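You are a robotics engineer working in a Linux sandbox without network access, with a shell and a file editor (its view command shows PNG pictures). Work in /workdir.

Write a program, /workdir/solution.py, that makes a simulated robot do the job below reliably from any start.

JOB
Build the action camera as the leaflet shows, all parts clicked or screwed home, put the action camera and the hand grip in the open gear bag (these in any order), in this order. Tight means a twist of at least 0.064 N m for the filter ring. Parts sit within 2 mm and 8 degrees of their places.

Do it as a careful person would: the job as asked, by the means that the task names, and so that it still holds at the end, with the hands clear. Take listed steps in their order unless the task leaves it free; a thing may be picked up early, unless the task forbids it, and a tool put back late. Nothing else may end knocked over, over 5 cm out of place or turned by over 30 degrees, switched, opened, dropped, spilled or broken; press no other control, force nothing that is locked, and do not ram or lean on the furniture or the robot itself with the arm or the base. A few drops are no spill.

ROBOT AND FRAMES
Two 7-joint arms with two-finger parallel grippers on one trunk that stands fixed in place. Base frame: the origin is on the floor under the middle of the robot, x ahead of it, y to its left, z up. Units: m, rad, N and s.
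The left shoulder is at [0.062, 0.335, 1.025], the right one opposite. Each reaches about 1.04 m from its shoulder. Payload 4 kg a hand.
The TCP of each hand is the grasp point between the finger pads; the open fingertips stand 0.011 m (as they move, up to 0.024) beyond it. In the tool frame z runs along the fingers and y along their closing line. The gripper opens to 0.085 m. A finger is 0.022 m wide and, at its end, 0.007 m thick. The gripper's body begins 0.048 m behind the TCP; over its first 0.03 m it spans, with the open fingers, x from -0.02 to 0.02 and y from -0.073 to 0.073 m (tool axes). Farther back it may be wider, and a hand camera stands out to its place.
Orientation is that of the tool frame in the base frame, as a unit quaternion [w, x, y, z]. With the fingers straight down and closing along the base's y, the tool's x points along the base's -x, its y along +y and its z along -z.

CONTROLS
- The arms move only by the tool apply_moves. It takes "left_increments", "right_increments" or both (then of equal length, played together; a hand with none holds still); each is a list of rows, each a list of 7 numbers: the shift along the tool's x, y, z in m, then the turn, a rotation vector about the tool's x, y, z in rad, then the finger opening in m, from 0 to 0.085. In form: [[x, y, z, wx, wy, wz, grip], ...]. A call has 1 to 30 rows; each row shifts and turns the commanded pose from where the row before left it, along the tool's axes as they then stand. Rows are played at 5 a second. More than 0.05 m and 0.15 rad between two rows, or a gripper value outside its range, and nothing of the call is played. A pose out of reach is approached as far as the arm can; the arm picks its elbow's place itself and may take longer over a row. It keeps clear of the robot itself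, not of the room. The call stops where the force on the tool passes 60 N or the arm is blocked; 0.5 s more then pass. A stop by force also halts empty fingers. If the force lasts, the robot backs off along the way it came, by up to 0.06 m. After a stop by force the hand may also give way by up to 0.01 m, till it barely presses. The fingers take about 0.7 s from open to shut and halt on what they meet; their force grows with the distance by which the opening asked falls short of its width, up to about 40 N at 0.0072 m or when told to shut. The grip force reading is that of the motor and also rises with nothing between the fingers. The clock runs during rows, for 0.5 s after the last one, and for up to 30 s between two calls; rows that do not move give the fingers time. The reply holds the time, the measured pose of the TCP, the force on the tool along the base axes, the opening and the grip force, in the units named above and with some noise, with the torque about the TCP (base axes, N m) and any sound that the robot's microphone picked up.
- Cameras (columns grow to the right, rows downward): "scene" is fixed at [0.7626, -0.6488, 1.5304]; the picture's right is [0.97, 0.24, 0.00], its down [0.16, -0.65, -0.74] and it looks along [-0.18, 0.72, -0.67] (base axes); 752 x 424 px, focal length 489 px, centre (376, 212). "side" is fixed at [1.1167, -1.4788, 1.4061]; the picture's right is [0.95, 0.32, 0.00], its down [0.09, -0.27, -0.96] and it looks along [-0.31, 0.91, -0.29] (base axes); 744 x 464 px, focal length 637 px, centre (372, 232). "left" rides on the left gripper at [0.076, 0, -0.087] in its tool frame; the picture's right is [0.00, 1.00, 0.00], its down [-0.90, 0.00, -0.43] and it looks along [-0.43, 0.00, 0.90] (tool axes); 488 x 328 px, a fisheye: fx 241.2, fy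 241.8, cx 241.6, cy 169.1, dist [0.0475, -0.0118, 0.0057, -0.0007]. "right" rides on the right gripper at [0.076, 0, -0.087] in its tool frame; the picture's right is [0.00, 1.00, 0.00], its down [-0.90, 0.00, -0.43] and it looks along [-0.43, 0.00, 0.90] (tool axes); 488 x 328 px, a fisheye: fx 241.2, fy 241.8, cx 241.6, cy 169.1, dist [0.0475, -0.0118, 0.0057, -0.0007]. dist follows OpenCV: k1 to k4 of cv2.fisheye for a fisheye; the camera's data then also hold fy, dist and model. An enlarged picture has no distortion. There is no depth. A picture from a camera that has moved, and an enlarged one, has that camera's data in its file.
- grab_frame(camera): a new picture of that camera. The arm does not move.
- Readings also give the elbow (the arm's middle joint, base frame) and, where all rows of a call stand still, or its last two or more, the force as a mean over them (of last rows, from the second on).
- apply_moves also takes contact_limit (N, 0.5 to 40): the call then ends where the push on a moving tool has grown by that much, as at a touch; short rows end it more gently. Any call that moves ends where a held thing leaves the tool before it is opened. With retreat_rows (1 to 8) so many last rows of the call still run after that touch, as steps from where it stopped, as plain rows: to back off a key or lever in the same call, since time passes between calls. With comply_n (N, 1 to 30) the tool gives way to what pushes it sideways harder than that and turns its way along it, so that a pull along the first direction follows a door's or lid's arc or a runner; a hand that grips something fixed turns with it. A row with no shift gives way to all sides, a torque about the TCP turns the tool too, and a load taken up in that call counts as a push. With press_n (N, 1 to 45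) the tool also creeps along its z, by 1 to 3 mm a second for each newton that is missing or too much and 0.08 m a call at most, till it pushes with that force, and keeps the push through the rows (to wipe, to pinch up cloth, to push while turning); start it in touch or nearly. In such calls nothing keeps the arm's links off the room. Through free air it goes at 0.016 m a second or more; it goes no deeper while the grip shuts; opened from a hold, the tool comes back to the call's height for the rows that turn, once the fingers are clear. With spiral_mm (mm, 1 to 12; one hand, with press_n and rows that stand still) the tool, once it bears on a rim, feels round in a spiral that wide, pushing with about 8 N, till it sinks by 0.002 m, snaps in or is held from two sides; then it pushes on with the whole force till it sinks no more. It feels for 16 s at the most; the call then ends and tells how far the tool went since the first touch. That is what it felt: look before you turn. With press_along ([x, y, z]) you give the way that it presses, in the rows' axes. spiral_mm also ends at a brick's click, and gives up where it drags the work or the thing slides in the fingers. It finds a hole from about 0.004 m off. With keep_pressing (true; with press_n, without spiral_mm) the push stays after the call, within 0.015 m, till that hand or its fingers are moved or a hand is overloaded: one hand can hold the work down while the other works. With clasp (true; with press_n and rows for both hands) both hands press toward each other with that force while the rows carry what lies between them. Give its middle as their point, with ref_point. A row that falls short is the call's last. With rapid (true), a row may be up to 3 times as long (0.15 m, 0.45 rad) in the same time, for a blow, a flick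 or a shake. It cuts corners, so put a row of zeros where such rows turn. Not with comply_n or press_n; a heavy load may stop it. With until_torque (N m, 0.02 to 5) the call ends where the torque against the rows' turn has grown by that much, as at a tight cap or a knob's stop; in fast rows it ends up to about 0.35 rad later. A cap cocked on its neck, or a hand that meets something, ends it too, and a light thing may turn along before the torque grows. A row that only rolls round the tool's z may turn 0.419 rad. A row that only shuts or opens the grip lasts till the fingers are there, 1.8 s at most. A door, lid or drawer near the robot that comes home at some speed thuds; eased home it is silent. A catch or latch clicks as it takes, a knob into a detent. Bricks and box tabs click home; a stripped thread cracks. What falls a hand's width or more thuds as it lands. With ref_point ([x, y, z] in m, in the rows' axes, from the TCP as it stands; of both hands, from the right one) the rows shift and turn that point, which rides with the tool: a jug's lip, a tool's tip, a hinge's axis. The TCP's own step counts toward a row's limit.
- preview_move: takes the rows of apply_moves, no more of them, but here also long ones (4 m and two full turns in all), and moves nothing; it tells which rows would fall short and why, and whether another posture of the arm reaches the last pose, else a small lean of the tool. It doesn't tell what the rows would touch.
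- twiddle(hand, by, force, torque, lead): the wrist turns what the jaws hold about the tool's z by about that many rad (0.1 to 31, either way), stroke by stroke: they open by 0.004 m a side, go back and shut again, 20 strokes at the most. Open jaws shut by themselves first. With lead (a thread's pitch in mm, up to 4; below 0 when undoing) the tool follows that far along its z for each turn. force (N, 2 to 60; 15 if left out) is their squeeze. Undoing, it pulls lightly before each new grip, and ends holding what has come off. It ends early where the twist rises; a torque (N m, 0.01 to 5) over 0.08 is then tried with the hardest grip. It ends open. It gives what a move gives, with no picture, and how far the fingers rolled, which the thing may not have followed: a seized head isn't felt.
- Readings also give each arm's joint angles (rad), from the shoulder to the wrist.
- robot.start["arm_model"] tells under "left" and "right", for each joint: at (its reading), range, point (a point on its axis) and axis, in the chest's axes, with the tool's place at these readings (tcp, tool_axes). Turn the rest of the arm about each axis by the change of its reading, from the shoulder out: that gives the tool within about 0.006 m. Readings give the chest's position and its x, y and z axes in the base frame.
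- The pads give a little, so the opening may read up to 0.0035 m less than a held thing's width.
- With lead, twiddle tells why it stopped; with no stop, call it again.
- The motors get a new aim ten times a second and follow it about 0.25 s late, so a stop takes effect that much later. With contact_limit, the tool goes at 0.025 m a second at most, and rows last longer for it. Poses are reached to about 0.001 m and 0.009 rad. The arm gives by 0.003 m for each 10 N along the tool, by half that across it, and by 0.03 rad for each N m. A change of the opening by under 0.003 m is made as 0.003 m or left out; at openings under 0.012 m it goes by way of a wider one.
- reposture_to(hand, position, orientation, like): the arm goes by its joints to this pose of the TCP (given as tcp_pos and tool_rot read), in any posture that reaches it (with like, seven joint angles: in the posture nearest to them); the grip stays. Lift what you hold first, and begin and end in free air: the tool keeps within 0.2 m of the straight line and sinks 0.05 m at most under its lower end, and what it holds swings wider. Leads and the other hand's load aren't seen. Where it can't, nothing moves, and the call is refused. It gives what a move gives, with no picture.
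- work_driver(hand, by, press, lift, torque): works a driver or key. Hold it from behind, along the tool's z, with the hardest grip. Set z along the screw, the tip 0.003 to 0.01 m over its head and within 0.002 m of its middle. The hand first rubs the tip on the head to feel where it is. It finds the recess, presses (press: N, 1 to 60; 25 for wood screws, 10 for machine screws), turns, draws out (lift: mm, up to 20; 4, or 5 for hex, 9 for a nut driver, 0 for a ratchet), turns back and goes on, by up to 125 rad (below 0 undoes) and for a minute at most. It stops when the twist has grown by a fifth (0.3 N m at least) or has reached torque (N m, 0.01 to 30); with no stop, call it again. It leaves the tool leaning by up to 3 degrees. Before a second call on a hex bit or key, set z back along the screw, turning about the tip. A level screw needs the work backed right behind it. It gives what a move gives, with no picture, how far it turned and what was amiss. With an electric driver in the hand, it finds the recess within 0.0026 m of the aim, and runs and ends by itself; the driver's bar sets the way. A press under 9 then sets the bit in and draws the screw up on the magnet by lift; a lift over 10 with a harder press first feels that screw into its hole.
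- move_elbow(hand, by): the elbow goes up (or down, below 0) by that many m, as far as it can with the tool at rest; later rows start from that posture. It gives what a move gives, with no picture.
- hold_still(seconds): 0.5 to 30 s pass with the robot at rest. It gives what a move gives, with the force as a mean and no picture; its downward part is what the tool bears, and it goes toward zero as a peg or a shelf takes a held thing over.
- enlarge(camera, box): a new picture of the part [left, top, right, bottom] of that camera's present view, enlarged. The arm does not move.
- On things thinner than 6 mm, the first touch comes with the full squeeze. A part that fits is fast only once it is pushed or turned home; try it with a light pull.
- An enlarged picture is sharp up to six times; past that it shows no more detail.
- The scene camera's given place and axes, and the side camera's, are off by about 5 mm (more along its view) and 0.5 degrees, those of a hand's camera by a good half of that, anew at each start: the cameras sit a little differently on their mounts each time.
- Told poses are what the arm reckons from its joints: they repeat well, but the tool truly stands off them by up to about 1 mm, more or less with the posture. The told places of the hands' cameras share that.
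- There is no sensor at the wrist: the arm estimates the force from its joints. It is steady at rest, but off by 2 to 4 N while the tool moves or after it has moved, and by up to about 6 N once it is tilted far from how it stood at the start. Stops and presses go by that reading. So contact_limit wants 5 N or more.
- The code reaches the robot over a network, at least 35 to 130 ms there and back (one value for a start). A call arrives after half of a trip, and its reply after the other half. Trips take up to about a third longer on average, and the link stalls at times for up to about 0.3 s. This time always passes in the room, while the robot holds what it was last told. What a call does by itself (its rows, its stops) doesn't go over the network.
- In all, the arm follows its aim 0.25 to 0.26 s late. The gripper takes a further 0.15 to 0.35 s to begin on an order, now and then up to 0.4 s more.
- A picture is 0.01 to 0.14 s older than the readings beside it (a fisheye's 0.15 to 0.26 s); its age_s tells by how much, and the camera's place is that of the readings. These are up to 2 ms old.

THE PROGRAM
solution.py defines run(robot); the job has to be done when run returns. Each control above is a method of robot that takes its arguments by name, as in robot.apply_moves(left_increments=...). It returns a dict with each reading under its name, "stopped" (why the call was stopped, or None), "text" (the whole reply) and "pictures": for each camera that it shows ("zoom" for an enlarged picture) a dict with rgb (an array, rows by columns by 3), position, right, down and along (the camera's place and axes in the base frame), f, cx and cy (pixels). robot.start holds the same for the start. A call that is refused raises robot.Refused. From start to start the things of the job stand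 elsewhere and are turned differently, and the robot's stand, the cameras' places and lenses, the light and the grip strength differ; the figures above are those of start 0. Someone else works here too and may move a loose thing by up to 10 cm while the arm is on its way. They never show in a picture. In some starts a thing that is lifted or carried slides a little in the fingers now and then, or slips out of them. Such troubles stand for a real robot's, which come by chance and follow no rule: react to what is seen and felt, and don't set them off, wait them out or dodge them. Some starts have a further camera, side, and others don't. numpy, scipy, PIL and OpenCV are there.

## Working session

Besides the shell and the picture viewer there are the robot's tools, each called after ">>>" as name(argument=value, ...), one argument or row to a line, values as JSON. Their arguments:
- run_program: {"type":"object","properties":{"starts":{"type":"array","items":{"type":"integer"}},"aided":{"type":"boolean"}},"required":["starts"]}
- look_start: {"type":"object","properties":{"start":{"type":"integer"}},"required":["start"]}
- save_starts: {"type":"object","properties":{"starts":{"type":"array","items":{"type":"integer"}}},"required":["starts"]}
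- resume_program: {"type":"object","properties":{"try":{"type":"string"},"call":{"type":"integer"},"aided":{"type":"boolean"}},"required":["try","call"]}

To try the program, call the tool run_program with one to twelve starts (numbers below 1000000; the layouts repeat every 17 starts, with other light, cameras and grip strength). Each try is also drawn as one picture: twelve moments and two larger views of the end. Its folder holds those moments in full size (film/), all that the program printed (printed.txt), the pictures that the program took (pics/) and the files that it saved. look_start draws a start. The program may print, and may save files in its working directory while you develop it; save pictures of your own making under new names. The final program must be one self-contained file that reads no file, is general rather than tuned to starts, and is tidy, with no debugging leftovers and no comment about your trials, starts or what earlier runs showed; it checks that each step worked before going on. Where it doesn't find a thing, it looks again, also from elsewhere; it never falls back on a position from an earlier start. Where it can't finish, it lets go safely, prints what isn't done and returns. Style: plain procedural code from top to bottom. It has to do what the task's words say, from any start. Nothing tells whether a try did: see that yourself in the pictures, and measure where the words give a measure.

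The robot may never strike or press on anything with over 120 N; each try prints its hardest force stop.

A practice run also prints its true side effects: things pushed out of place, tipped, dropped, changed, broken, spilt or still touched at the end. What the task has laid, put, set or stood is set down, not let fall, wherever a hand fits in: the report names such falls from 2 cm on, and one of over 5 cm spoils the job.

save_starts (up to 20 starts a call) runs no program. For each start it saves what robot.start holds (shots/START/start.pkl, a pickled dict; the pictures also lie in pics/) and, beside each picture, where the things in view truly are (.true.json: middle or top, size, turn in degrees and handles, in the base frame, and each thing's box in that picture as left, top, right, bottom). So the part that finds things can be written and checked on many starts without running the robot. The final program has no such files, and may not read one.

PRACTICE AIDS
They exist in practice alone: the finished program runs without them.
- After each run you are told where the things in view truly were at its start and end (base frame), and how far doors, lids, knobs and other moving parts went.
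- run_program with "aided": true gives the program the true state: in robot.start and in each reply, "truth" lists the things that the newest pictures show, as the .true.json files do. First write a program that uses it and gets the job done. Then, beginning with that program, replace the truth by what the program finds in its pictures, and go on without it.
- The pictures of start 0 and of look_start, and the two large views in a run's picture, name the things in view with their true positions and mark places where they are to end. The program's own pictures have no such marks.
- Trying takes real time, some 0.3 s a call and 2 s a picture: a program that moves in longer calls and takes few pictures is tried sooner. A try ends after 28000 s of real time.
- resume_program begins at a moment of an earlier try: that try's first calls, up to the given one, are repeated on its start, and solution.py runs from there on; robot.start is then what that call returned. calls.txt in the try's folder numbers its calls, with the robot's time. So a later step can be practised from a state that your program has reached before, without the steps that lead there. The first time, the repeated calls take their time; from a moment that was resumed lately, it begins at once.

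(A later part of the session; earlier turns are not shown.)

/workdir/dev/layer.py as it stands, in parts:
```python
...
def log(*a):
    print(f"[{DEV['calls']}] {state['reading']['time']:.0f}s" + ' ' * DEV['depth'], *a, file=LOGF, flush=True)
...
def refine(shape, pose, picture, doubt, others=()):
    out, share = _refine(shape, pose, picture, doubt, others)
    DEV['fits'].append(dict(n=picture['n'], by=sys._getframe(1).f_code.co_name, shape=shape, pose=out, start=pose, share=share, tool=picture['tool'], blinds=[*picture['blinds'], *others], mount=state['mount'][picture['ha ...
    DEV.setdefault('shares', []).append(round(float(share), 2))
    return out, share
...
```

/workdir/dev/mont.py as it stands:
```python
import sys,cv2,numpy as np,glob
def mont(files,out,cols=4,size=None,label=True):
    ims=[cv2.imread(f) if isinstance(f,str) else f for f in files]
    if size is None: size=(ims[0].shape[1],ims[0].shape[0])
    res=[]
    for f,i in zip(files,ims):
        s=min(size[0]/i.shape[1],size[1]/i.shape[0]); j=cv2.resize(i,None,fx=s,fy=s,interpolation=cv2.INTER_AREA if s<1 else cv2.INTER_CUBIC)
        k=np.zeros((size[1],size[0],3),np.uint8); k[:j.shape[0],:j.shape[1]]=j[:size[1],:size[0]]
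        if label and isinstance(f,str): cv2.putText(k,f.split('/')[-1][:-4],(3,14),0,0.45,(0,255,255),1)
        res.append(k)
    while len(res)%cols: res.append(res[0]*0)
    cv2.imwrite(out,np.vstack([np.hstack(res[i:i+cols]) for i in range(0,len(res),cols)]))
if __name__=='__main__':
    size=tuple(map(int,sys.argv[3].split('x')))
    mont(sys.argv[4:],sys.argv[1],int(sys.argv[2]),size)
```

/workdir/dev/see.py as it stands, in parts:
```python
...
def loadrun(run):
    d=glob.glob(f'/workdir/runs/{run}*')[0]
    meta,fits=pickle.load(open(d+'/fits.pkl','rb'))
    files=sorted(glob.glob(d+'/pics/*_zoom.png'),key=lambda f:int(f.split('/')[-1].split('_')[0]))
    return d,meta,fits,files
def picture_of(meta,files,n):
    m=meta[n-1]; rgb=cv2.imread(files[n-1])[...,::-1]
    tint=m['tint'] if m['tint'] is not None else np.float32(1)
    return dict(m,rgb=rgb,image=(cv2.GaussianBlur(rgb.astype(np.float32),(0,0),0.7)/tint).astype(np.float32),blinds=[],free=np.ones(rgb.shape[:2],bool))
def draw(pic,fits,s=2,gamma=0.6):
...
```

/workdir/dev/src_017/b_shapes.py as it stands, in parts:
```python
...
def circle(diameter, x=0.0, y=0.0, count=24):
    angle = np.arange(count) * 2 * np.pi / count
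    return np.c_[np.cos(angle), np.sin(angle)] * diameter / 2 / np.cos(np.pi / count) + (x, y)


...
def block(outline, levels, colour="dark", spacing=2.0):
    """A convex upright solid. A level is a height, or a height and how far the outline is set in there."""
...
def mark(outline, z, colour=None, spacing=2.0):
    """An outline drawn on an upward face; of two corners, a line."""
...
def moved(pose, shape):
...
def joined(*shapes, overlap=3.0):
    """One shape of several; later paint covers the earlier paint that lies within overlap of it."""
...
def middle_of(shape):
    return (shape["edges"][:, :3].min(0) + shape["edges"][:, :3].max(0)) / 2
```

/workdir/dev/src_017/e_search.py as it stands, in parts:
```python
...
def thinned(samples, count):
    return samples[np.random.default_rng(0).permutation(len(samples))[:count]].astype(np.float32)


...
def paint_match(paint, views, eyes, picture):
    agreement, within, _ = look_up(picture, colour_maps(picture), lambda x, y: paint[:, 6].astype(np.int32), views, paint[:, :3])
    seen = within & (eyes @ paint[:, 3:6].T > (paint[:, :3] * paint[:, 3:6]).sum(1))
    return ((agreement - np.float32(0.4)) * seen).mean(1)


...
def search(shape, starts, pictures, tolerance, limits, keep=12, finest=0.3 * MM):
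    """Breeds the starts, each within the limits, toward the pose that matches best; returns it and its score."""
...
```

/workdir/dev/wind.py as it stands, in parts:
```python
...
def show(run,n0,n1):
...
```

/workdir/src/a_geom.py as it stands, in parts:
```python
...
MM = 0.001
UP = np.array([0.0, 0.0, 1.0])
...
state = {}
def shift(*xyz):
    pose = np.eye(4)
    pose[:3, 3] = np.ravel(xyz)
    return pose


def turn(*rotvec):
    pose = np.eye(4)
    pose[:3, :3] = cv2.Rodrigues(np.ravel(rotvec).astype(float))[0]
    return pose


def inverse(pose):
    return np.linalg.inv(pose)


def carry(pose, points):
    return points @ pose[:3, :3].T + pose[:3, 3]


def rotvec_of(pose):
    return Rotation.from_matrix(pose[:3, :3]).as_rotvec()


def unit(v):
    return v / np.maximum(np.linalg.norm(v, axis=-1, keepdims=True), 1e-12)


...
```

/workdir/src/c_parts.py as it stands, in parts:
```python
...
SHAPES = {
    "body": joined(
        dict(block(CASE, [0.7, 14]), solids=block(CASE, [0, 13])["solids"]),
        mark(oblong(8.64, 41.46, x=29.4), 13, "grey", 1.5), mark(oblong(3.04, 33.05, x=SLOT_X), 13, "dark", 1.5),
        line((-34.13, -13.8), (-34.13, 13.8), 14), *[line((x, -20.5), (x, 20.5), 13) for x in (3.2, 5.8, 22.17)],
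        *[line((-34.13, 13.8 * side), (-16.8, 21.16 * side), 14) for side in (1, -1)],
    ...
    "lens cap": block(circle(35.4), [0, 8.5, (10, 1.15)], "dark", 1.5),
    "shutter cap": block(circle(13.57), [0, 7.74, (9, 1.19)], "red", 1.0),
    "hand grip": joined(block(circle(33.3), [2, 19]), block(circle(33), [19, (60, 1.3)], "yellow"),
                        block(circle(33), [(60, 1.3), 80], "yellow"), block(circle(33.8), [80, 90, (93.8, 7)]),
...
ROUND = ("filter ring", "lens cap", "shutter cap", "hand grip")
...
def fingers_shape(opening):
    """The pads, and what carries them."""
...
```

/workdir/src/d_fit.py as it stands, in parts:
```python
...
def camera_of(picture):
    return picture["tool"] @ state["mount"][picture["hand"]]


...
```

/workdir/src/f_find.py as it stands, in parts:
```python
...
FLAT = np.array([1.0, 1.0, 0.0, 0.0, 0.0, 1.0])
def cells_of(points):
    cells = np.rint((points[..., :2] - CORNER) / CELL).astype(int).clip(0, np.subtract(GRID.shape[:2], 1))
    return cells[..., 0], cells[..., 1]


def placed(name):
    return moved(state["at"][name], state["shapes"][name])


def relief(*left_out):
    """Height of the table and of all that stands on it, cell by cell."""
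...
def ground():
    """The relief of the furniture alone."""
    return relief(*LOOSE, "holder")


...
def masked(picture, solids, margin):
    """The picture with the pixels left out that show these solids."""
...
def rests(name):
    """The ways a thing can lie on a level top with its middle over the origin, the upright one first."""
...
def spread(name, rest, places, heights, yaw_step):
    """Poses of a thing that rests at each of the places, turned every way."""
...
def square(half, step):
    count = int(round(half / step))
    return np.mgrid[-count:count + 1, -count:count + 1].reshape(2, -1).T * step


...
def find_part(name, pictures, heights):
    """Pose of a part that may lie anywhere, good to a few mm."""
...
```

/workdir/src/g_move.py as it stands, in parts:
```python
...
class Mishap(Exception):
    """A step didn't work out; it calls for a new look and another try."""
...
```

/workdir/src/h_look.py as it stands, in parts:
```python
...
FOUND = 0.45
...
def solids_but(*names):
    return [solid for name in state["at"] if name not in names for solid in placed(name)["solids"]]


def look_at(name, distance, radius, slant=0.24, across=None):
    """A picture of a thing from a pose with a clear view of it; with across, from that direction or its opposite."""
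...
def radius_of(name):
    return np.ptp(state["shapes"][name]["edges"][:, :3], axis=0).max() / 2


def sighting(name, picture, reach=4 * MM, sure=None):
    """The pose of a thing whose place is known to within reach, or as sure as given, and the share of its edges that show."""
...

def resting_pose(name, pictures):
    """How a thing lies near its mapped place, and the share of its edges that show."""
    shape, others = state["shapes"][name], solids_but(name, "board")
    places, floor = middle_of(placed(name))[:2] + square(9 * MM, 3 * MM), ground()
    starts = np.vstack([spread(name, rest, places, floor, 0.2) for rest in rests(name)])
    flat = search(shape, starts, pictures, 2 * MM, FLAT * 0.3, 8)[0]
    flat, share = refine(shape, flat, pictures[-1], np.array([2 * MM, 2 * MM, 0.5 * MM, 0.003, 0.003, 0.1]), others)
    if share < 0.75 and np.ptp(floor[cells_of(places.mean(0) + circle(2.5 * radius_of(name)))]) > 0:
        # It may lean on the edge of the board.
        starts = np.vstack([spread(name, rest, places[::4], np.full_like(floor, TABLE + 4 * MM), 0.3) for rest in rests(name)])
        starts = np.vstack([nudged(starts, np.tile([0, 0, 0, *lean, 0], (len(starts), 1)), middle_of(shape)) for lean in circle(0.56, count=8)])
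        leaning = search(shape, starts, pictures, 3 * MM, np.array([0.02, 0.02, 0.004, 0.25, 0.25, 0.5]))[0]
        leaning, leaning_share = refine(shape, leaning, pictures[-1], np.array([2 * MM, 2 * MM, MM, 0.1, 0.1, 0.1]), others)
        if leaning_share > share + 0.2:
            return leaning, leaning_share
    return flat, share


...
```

```bash
cd /workdir; for s in 56 58 52; do echo == $s; awk '/INJECT [slb][hea][unt]/{f=1} f' runs/019_start$s/log.txt | grep -v "find_furn\|survey\|settle\|> recover\|> fit\|^\[[0-9]*\] [0-9]*s    *MISHAP\|find_part [hfm]\|find_part lens cap\|JOINTS" | head -$([ $s = 58 ] && echo 40 || echo 14) | cut -c1-150; done
```

```text
== 56
[374] 609s   INJECT shutter cap 2 10 <364.1,-71.4,792.7 y17.5 t0.3>
[376] 612s  MISHAP the shutter cap slipped out of the fingers
[387] 634s  find_part body [pic87,pic88,pic89,pic90] = [<433.7,-21.2,749.0 y149.0 t0.0>,0.698]   1.0s
[387] 634s  find_part shutter cap [pic87,pic88,pic89,pic90] = [<368.1,-45.6,749.0 y13.1 t0.0>,0.784]   0.4s
[389] 651s  locate body =  <433.6,-20.3,748.7 y149.8 t0.1> true [0.433, -0.02, 0.756] 150.0 0 [0.83] 0.6s
[393] 658s  locate shutter cap =  <365.9,-41.8,755.7 y-57.1 t90.0> true [0.367, -0.045, 0.756] -143.0 90 [0.84, 0.84] 1.0s
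[393] 658s  > put_aside shutter cap [shutter cap]
[397] 666s   locate shutter cap =  <365.9,-42.0,755.7 y-56.4 t90.0> true [0.367, -0.045, 0.756] -143.0 90 [0.84, 0.83] 1.1s
[397] 666s   > pick shutter cap right 0.014 <-22.0,0.0,5.0 y180.0 t90.0>
[399] 670s    measure shutter cap pic96 = True <364.8,-41.5,755.7 y126.9 t90.0> d=[-1.12  0.55 -0.06] [0.79] 0.2s
[401] 672s    guard <367.3,-45.4,780.2 y126.9 t0.0> F [0.3, -0.3, 0.1] Tz -0.07 w 0.0248 
[404] 676s   > set_down <358.0,16.5,755.8 y-90.0 t90.0>
[406] 678s    measure_grip pic97 = True d=[-0.03 -0.02 -0.22] r=[-0.    0.08 -0.01] [0.91, 0.54] 0.2s
[408] 680s    guard <357.3,10.9,777.8 y90.0 t0.1> F [1.4, 0.1, 0.2] Tz -0.15 w 0.0133 in body [84.26  6.94  6.99]
== 58
[110] 236s   INJECT lens module 13 18 <391.3,6.1,790.6 y-10.2 t0.1>
[112] 241s  MISHAP the lens module slipped out of the fingers
[123] 264s  find_part body [pic28,pic29,pic30,pic31] = [<360.3,15.0,749.0 y167.4 t0.0>,0.350]   1.5s
[123] 264s  find_part lens module [pic28,pic29,pic30,pic31] = [<388.3,-3.2,762.0 y-6.8 t0.0>,0.273]   1.4s
[123] 264s  find_part shutter cap [pic28,pic29,pic30,pic31] = [<416.0,-40.5,749.0 y-12.8 t0.0>,1.106]   0.5s
[125] 287s  locate body =  <360.7,14.8,749.3 y167.4 t0.2> true [0.36, 0.015, 0.756] 167.0 0 [0.59] 0.7s
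[125] 287s  > put_aside body
[127] 289s   locate body =  <360.8,14.8,749.2 y167.3 t0.1> true [0.36, 0.015, 0.756] 167.0 0 [0.6] 0.7s
[127] 289s   > pick body right 0.048 <0.0,0.0,24.5 y180.0 t0.0>
[131] 304s    measure body pic34 = True <360.4,14.7,749.5 y167.4 t0.1> d=[-0.4  -0.11  0.29] [0.48] 0.3s
[133] 307s    guard <361.2,14.7,774.5 y-12.7 t0.1> F [2.8, -0.4, 0.2] Tz 0.07 w 0.0593 
[136] 311s    TRUTH moved lens module [0.387, -0.002, 0.781] -> [0.388, -0.002, 0.798] 169.0 0
[136] 311s   > set_down <370.0,142.0,749.0 y-120.0 t0.0>
[137] 315s    TRUTH moved lens module [0.388, -0.002, 0.798] -> [0.393, 0.162, 0.797] -118.0 0
[138] 315s    measure_grip pic35 = True d=[-0.59  0.29 -0.17] r=[0.02 0.13 0.02] [0.41, 0.22] 0.4s
[140] 318s    TRUTH moved lens module [0.395, 0.163, 0.792] -> [0.395, 0.163, 0.781] -118.0 0
[140] 318s    guard <370.8,142.8,774.5 y60.0 t0.0> F [0.7, -1.4, 3.4] Tz 0.14 w 0.048 
[141] 319s    guard STOP <370.8,142.7,774.5 y60.0 t0.1> F [1.9, 1.6, -0.7] Tz -0.02 w 0.048 
[144] 322s    measure body pic36 = True <371.2,142.4,749.8 y-120.1 t0.1> d=[ 0.49  0.3  -0.08] [0.45] 0.2s
[148] 329s  find_part lens module [pic38] = [<395.3,163.9,762.8 y61.8 t0.0>,0.212]   0.4s
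[152] 337s  find_part lens module [pic40] = [<379.5,151.4,767.1 y60.0 t90.0>,0.110]   0.5s
[152] 337s  MISHAP the lens module isn't where it was seen
[161] 359s  find_part body [pic41,pic42,pic43,pic44] = [<372.1,141.6,749.0 y-119.9 t0.0>,0.298]   1.0s
[161] 359s  find_part lens module [pic41,pic42,pic43,pic44] = [<395.0,163.9,762.0 y60.1 t0.0>,0.229]   1.0s
[161] 359s  find_part shutter cap [pic41,pic42,pic43,pic44] = [<415.8,-39.4,749.0 y-11.8 t0.0>,1.141]   0.4s
[163] 378s  locate body =  <371.8,142.3,749.4 y-120.0 t0.1> true [0.371, 0.142, 0.756] -120.0 0 [0.55] 0.8s
[163] 378s  > put_aside body
[165] 384s   locate body =  <370.8,141.2,749.4 y-120.0 t0.1> true [0.371, 0.142, 0.756] -120.0 0 [0.69] 0.7s
[165] 384s   > pick body right 0.048 <0.0,0.0,24.5 y180.0 t0.0>
[169] 399s    measure body pic47 = True <371.1,142.1,749.7 y-120.0 t0.1> d=[0.31 0.91 0.39] [0.51] 0.3s
[171] 402s    guard <370.9,141.9,777.2 y60.1 t0.0> F [3.1, 0.1, 0.7] Tz 0.05 w 0.0588 
[174] 406s    TRUTH moved lens module [0.395, 0.163, 0.781] -> [0.396, 0.163, 0.797] -118.0 0
[174] 406s   > set_down <380.0,26.0,749.0 y-120.0 t0.0>
[175] 409s    TRUTH moved lens module [0.396, 0.163, 0.797] -> [0.404, 0.046, 0.796] -118.0 0
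[176] 409s    measure_grip pic48 = True d=[-0.14  0.3  -0.02] r=[0.03 0.22 0.03] [0.42, 0.42] 0.3s
[178] 411s    TRUTH moved lens module [0.404, 0.048, 0.793] -> [0.404, 0.048, 0.781] -118.0 0
[178] 411s    guard <379.6,27.2,774.6 y60.3 t0.1> F [0.6, 1.7, 1.7] Tz -0.04 w 0.048 
[179] 413s    guard STOP <380.1,26.1,774.6 y60.1 t0.1> F [1.8, 1.5, 0.2] Tz -0.05 w 0.048 
[182] 415s    measure body pic49 = False <380.4,26.1,749.7 y-119.9 t0.3> d=[0. 0. 0.] [0.44] 0.4s
[184] 418s    locate body =  <380.3,25.8,749.2 y-119.7 t0.2> true [0.38, 0.026, 0.756] -120.0 0 [0.49] 0.7s
== 52
[143] 301s   INJECT battery 7 26 <474.5,53.4,770.3 y77.0 t0.3>
[145] 305s  MISHAP the battery slipped out of the fingers
[156] 328s  find_part body [pic40,pic41,pic42,pic43] = [<522.1,-51.6,749.0 y-30.2 t0.0>,1.222]   0.8s
[156] 328s  find_part battery [pic40,pic41,pic42,pic43] = [<475.2,60.0,756.5 y79.5 t90.0>,1.166]   0.7s
[156] 328s  find_part lens module [pic40,pic41,pic42,pic43] = [<616.8,8.4,758.1 y70.8 t90.0>,0.335]   0.8s
[156] 328s  find_part shutter cap [pic40,pic41,pic42,pic43] = [<709.0,-179.5,749.0 y14.9 t0.0>,1.266]   0.3s
[158] 346s  locate body =  <521.2,-51.9,749.1 y-30.1 t0.2> true [0.521, -0.052, 0.756] -30.0 0 [0.78] 0.7s
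[164] 364s  locate battery =  <474.2,60.1,756.3 y93.1 t89.9> true [0.477, 0.072, 0.756] -106.0 90 [0.82, 0.82] 1.9s
[164] 364s  > put_aside battery [battery]
[168] 376s   locate battery =  <474.3,60.5,756.2 y-145.7 t89.9> true [0.477, 0.072, 0.756] -106.0 90 [0.82, 0.82] 1.7s
[168] 376s  MISHAP the battery can't be got at
[179] 400s  find_part body [pic49,pic50,pic51,pic52] = [<521.4,-51.1,749.0 y-30.4 t0.0>,1.249]   0.9s
[179] 400s  find_part battery [pic49,pic50,pic51,pic52] = [<474.6,60.3,756.5 y78.0 t90.0>,1.201]   0.6s
[179] 400s  find_part lens module [pic49,pic50,pic51,pic52] = [<616.5,9.1,758.1 y71.0 t90.0>,0.335]   0.9s
```

```bash
cd /workdir; python3 - <<'E'
import re,glob,collections,numpy as np
S=collections.defaultdict(list)
for f in glob.glob('runs/01[789]_*/log.txt'):
    for l in open(f):
        m=re.search(r'locate ([a-z ]+?) =  <.* t([\d.]+)> true .* (-?\d+) \[([\d., ]+)\]',l)
        if m and m.group(3)=='0' and float(m.group(2))<3: S[m.group(1)].append(eval('['+m.group(4)+']')[0])
for k,v in S.items(): print(k,len(v),np.percentile(v,[0,5,15,50]).round(2),'<0.7: %.2f'%np.mean(np.array(v)<0.7))
E
grep -n "shutter" runs/019_start56/log.txt | sed -n 14,24p | cut -c1-170; python3 dev/see.py 019_start56 4 400 98 99 100 101
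```

```text
body 401 [0.48 0.6  0.71 0.86] <0.7: 0.13
memory card 45 [0.69 0.72 0.75 0.79] <0.7: 0.02
battery 27 [0.83 0.88 0.91 0.97] <0.7: 0.00
lens module 27 [0.73 0.77 0.81 0.86] <0.7: 0.00
front cover 48 [0.76 0.77 0.79 0.88] <0.7: 0.00
filter ring 23 [0.7  0.73 0.75 0.81] <0.7: 0.00
lens cap 26 [0.82 0.84 0.85 0.9 ] <0.7: 0.00
shutter cap 23 [0.74 0.76 0.79 0.9 ] <0.7: 0.00
hand grip 36 [0.59 0.6  0.62 0.65] <0.7: 0.78
263:[393] 658s  locate shutter cap =  <365.9,-41.8,755.7 y-57.1 t90.0> true [0.367, -0.045, 0.756] -143.0 90 [0.84, 0.84] 1.0s
264:[393] 658s  > put_aside shutter cap [shutter cap]
265:[397] 666s   locate shutter cap =  <365.9,-42.0,755.7 y-56.4 t90.0> true [0.367, -0.045, 0.756] -143.0 90 [0.84, 0.83] 1.1s
266:[397] 666s   > pick shutter cap right 0.014 <-22.0,0.0,5.0 y180.0 t90.0>
267:[399] 670s    measure shutter cap pic96 = True <364.8,-41.5,755.7 y126.9 t90.0> d=[-1.12  0.55 -0.06] [0.79] 0.2s
275:[412] 684s    measure shutter cap pic98 = True <359.1,15.2,755.1 y95.8 t90.0> d=[ 1.17 -1.14 -1.05] [0.74] 0.2s
276:[418] 698s  find_part shutter cap [pic101] = [<359.6,15.6,755.8 y-94.8 t90.0>,0.481]   0.3s
277:[424] 712s  find_part shutter cap [pic104] = [<359.0,16.2,755.8 y-89.7 t90.0>,0.484]   0.3s
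278:[424] 712s  MISHAP the shutter cap isn't where it was seen
286:[433] 731s  find_part shutter cap [pic105,pic106,pic107,pic108] = [<359.1,11.9,749.0 y6.9 t0.0>,0.815]   0.3s
287:[433] 731s survey =  board<407.7,-51.9,740.0 y91.7 t0.0> leaflet<561.6,-126.9,740.0 y-94.8 t0.0> bag<711.5,183.8,740.0 y89.7 t0.0> holder<450.8,78.2,749.4 y91.6 t0.0>
```

View /tmp/v.png

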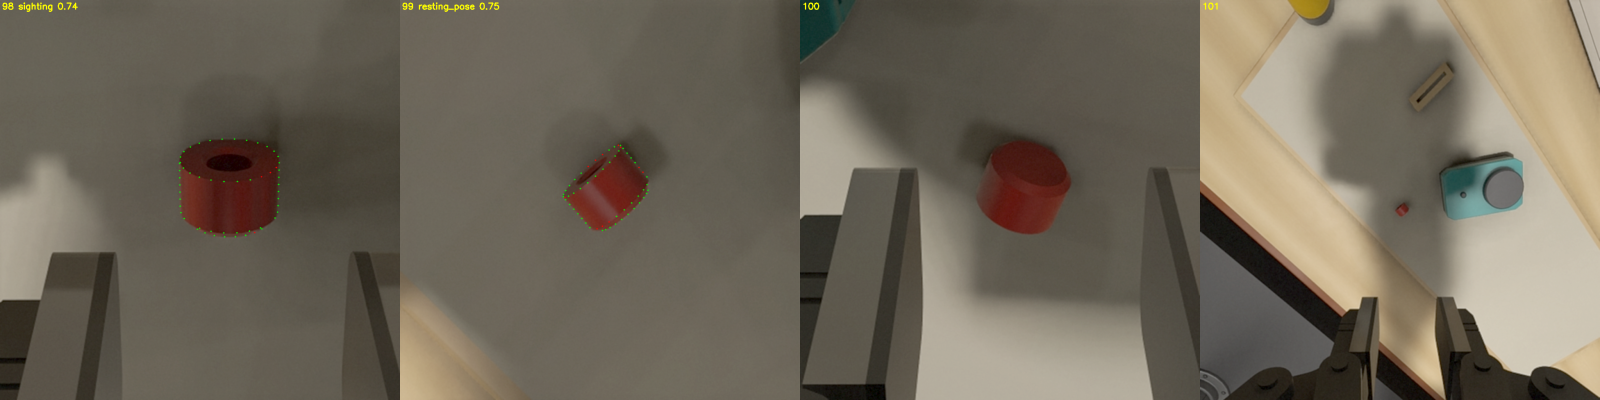

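```bash
cd /workdir; cat > dev/paint1.py <<'E'
import sys,collections
exec(open('/workdir/dev/see.py').read().split("if __name__")[0])
R=collections.defaultdict(list)
TRUE = {'body': 'action camera', 'battery': 'camera battery'}
for d in sorted(glob.glob('/workdir/runs/01[89]_*'))[int(sys.argv[1])::2]:
    d,meta,fits,files=loadrun(d.split('/')[-1]); last=None
    for f in fits:
        if f['by']!='resting_pose' or f['share']<0.45: continue
        m=meta[f['n']-1]; name=[k for k,v in m['state']['shapes'].items() if v['edges'].shape==f['shape']['edges'].shape][0]
        pic=picture_of(meta,files,f['n']); state['mount']={pic['hand']:f['mount']}
        views=(inverse(camera_of(pic))@f['pose'][None]).astype(np.float32); eyes=-(views[:, None, :3, 3] @ views[:, :3, :3])[:, 0]
        paint=thinned(f['shape']['paint'],200); pm=paint_match(paint,views,eyes,pic)[0]
        t=m['truth'].get(TRUE.get(name,name)); err=np.linalg.norm(carry(f['pose'],middle_of(SHAPES[name]))-t['centre']) if t else 0
        R[name,err<0.008].append(pm)
for k in sorted(R): print(k,len(R[k]),np.percentile(R[k],[0,5,50,100]).round(3))
E
(python3 dev/paint1.py 0 > /tmp/a.txt & python3 dev/paint1.py 1 > /tmp/b.txt; wait); cat /tmp/a.txt /tmp/b.txt | sort
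```

```text
('battery', np.False_) 1 [-0.1 -0.1 -0.1 -0.1]
('battery', np.True_) 51 [0.056 0.15  0.222 0.313]
('battery', np.True_) 6 [0.167 0.187 0.287 0.311]
('body', np.True_) 138 [-0.077  0.038  0.232  0.316]
('body', np.True_) 211 [0.062 0.105 0.245 0.337]
('filter ring', np.True_) 6 [0.02  0.024 0.112 0.237]
('filter ring', np.True_) 8 [0.091 0.096 0.143 0.159]
('front cover', np.True_) 10 [0.204 0.205 0.208 0.238]
('front cover', np.True_) 14 [0.206 0.207 0.213 0.217]
('hand grip', np.True_) 24 [-0.017 -0.016  0.055  0.136]
('hand grip', np.True_) 33 [-0.007  0.044  0.069  0.16 ]
('lens cap', np.True_) 8 [0.242 0.244 0.251 0.257]
('lens cap', np.True_) 9 [0.23  0.239 0.255 0.256]
('lens module', np.True_) 16 [-0.075 -0.067  0.081  0.155]
('lens module', np.True_) 8 [0.036 0.045 0.072 0.099]
('memory card', np.False_) 2 [-0.162 -0.156 -0.101 -0.04 ]
('memory card', np.False_) 8 [-0.2   -0.2   -0.004  0.065]
('memory card', np.True_) 186 [-0.101 -0.078  0.239  0.303]
('memory card', np.True_) 52 [-0.092 -0.073  0.232  0.259]
('shutter cap', np.True_) 28 [-0.04  -0.033  0.192  0.319]
('shutter cap', np.True_) 6 [0.2   0.202 0.219 0.234]
```

```bash
cd /workdir; python3 - <<'E'
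p='src/h_look.py'; s=open(p).read()
a=s.index('def resting_pose(')
s=s[:a]+'''def resting_pose(name, picture):
    """How a thing lies flat near its mapped place, and the share of its edges that show."""
    shape, floor = state["shapes"][name], ground()
    places = middle_of(placed(name))[:2] + square(9 * MM, 3 * MM)
    starts = np.vstack([spread(name, rest, places, floor, 0.2) for rest in rests(name)])
    pose = search(shape, starts, [picture], 2 * MM, FLAT * 0.3, 8)[0]
    return refine(shape, pose, picture, np.array([2 * MM, 2 * MM, 0.5 * MM, 0.003, 0.003, 0.1]), solids_but(name, "board"))


def tumbled_pose(name, pictures):
    """How a thing lies near its mapped place, be it askew, on top of something or sunk into it."""
    shape, tolerance = state["shapes"][name], max(radius_of(name) / 4.5, 2.5 * MM)
    centred = shift(-middle_of(shape))
    spins = [turn(0, 0, yaw) @ turn(rotvec_of(rest)) for rest in rests(name) for yaw in np.arange(0, 6.2, 0.3)]
    spins += [turn(spin) for spin in Rotation.random(150 if name in ROUND else 600, 0).as_rotvec()]
    places = middle_of(placed(name))[:2] + square(0.015, 1.3 * tolerance)
    starts, heights, floor = [], relief(name), ground()[cells_of(places)]
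    for spin in spins:
        points = carry(spin @ centred, thinned(shape["edges"], 80)[:, :3])
        low, high = floor - points[:, 2].min(), (heights[cells_of(places[:, None] + points[:, :2])] - points[:, 2]).max(1)
        spots = np.vstack([np.c_[places, high], np.c_[places, low + 2 * MM][high > low + 5 * MM]])
        starts.append(np.tile(spin @ centred, (len(spots), 1, 1)))
        starts[-1][:, :3, 3] += spots
    return search(shape, np.vstack(starts), pictures, tolerance, np.repeat([0.012, 0.6], 3), 24)[0]


def locate(name):
    """Finds from close by how a thing lies; where it isn't in its place, looks for it round about."""
    if name not in state["at"]:
        raise Mishap(f"the {name} isn't to be seen")
    for _ in range(2):
        known, radius = state["at"][name], radius_of(name) + 0.022
        pictures = [look_at(name, 0.21, radius)]
        pose, share = resting_pose(name, pictures[0])
        if share < 0.7 or pose[2, 2] < 0.7:
            # How a thing leans, and which end of a lying one is its top, shows only from the sides.
            across = unit(np.cross(UP, pose[:3, 2] + 0.1 * pose[:3, 0]))
            pictures += [look_at(name, 0.19, radius, 0.55, way) for way in (across, np.cross(UP, across))]
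            state["at"][name] = tumbled_pose(name, pictures)
            poses, shares = zip(*[sighting(name, picture, 2 * MM) for picture in pictures])
            pose, share = poses[np.argmax(shares)], np.mean(shares)
        if share >= FOUND:
            state["at"][name] = pose
            return
        state["at"][name] = known
        picture = masked(look_at(name, 0.32, 0.17), solids_but(name, "board", "body"), MM)
        state["at"][name] = find_part(name, [picture], relief(name))[0]
    raise Mishap(f"the {name} isn't where it was seen")
'''
open(p,'w').write(s)
p='src/c_parts.py'; s=open(p).read()
s=s.replace('''    "shutter cap": block(circle(13.57), [0, 7.74, (9, 1.19)], "red", 1.0),
''','''    "shutter cap": joined(block(circle(13.57), [0, 7.74, (9, 1.19)], "red", 1.0),
                          moved(turn(np.pi, 0, 0), mark(circle(6.3), 0, "dark", 0.8)), overlap=0),
''')
open(p,'w').write(s)
E
cat > dev/tumble.py <<'E'
import sys,time
exec(open('/workdir/dev/see.py').read().split("if __name__")[0].replace('[a-f]_','[a-h]_'))
TRUE = {'body': 'action camera', 'battery': 'camera battery'}
np.set_printoptions(precision=1,suppress=True)
ims=[]
for spec in sys.argv[1:]:
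    run,name,ns=spec.split(':'); ns=[int(n) for n in ns.split(',')]
    d,meta,fits,files=loadrun(run); m=meta[ns[0]-1]; state.update(m['state'])
    if name!='body': state['shapes'][name]=SHAPES[name]
    t=m['truth'][TRUE.get(name,name)]
    state['at'][name]=shift(np.array(t['centre'])+(0.008,-0.007,0)-middle_of(SHAPES[name]))
    pics=[]
    for n in ns:
        p=picture_of(meta,files,n); p['blinds']=moved(p['tool'],fingers_shape(round(p['w'],4)))['solids']; pics.append(masked(p,p['blinds'],1.5*MM))
    t0=time.time(); pose=tumbled_pose(name,pics); state['at'][name]=pose
    S=[sighting(name,p,2*MM) for p in pics]
    print(spec,'err',(carry(pose,middle_of(SHAPES[name]))-t['centre'])*1e3,'tilt %.0f'%np.degrees(np.arccos(pose[2,2])),t['tilt'],[round(s[1],2) for s in S],'%.1fs'%(time.time()-t0))
    for p,s in zip(pics,S): ims.append(draw(p,[dict(shape=state['shapes'][name],pose=s[0],tool=p['tool'],mount=state['mount'][p['hand']],blinds=p['blinds'],by='',share=s[1])]))
mont(ims,'/tmp/v.png',6,(270,270))
E
grep -n "pic[0-9]*\b" runs/019_start58/log.txt | sed -n 30,48p | cut -c1-90 | grep "module"; python3 dev/tumble.py "019_start61:memory card:46,47" "019_start61:memory card:46" "019_start53:memory card:20" "019_start59:memory card:24" "019_start60:memory card:70,71" "019_start56:shutter cap:99,100" "019_start58:lens module:32,34" "019_start52:battery:45,46"
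```

```text
74:[123] 264s  find_part lens module [pic28,pic29,pic30,pic31] = [<388.3,-3.2,762.0 y-6.8 
96:[148] 329s  find_part lens module [pic38] = [<395.3,163.9,762.8 y61.8 t0.0>,0.212]   0.
97:[152] 337s  find_part lens module [pic40] = [<379.5,151.4,767.1 y60.0 t90.0>,0.110]   0
019_start61:memory card:46,47 err [ 1.5 -0.3  0.4] tilt 52 53 [np.float64(0.97), np.float64(0.9)] 3.1s
019_start61:memory card:46 err [ 1.5 -0.4  0.5] tilt 52 53 [np.float64(0.97)] 1.8s
019_start53:memory card:20 err [ 0.6 -0.5 -0.7] tilt 97 90 [np.float64(0.87)] 1.8s
019_start59:memory card:24 err [ 14.8 -11.1   8.7] tilt 111 90 [np.float64(0.89)] 2.1s
019_start60:memory card:70,71 err [ 0.9 -0.2  0.8] tilt 91 90 [np.float64(0.79), np.float64(0.91)] 2.4s
019_start56:shutter cap:99,100 err [ 0.5 -0.7 -2.1] tilt 90 90 [np.float64(0.69), np.float64(0.77)] 2.3s
019_start58:lens module:32,34 err [0.1 0.  0.8] tilt 2 0 [np.float64(0.92), np.float64(0.84)] 4.3s
019_start52:battery:45,46 err [-0.4  0.   0.5] tilt 89 90 [np.float64(0.82), np.float64(0.8)] 3.7s
```

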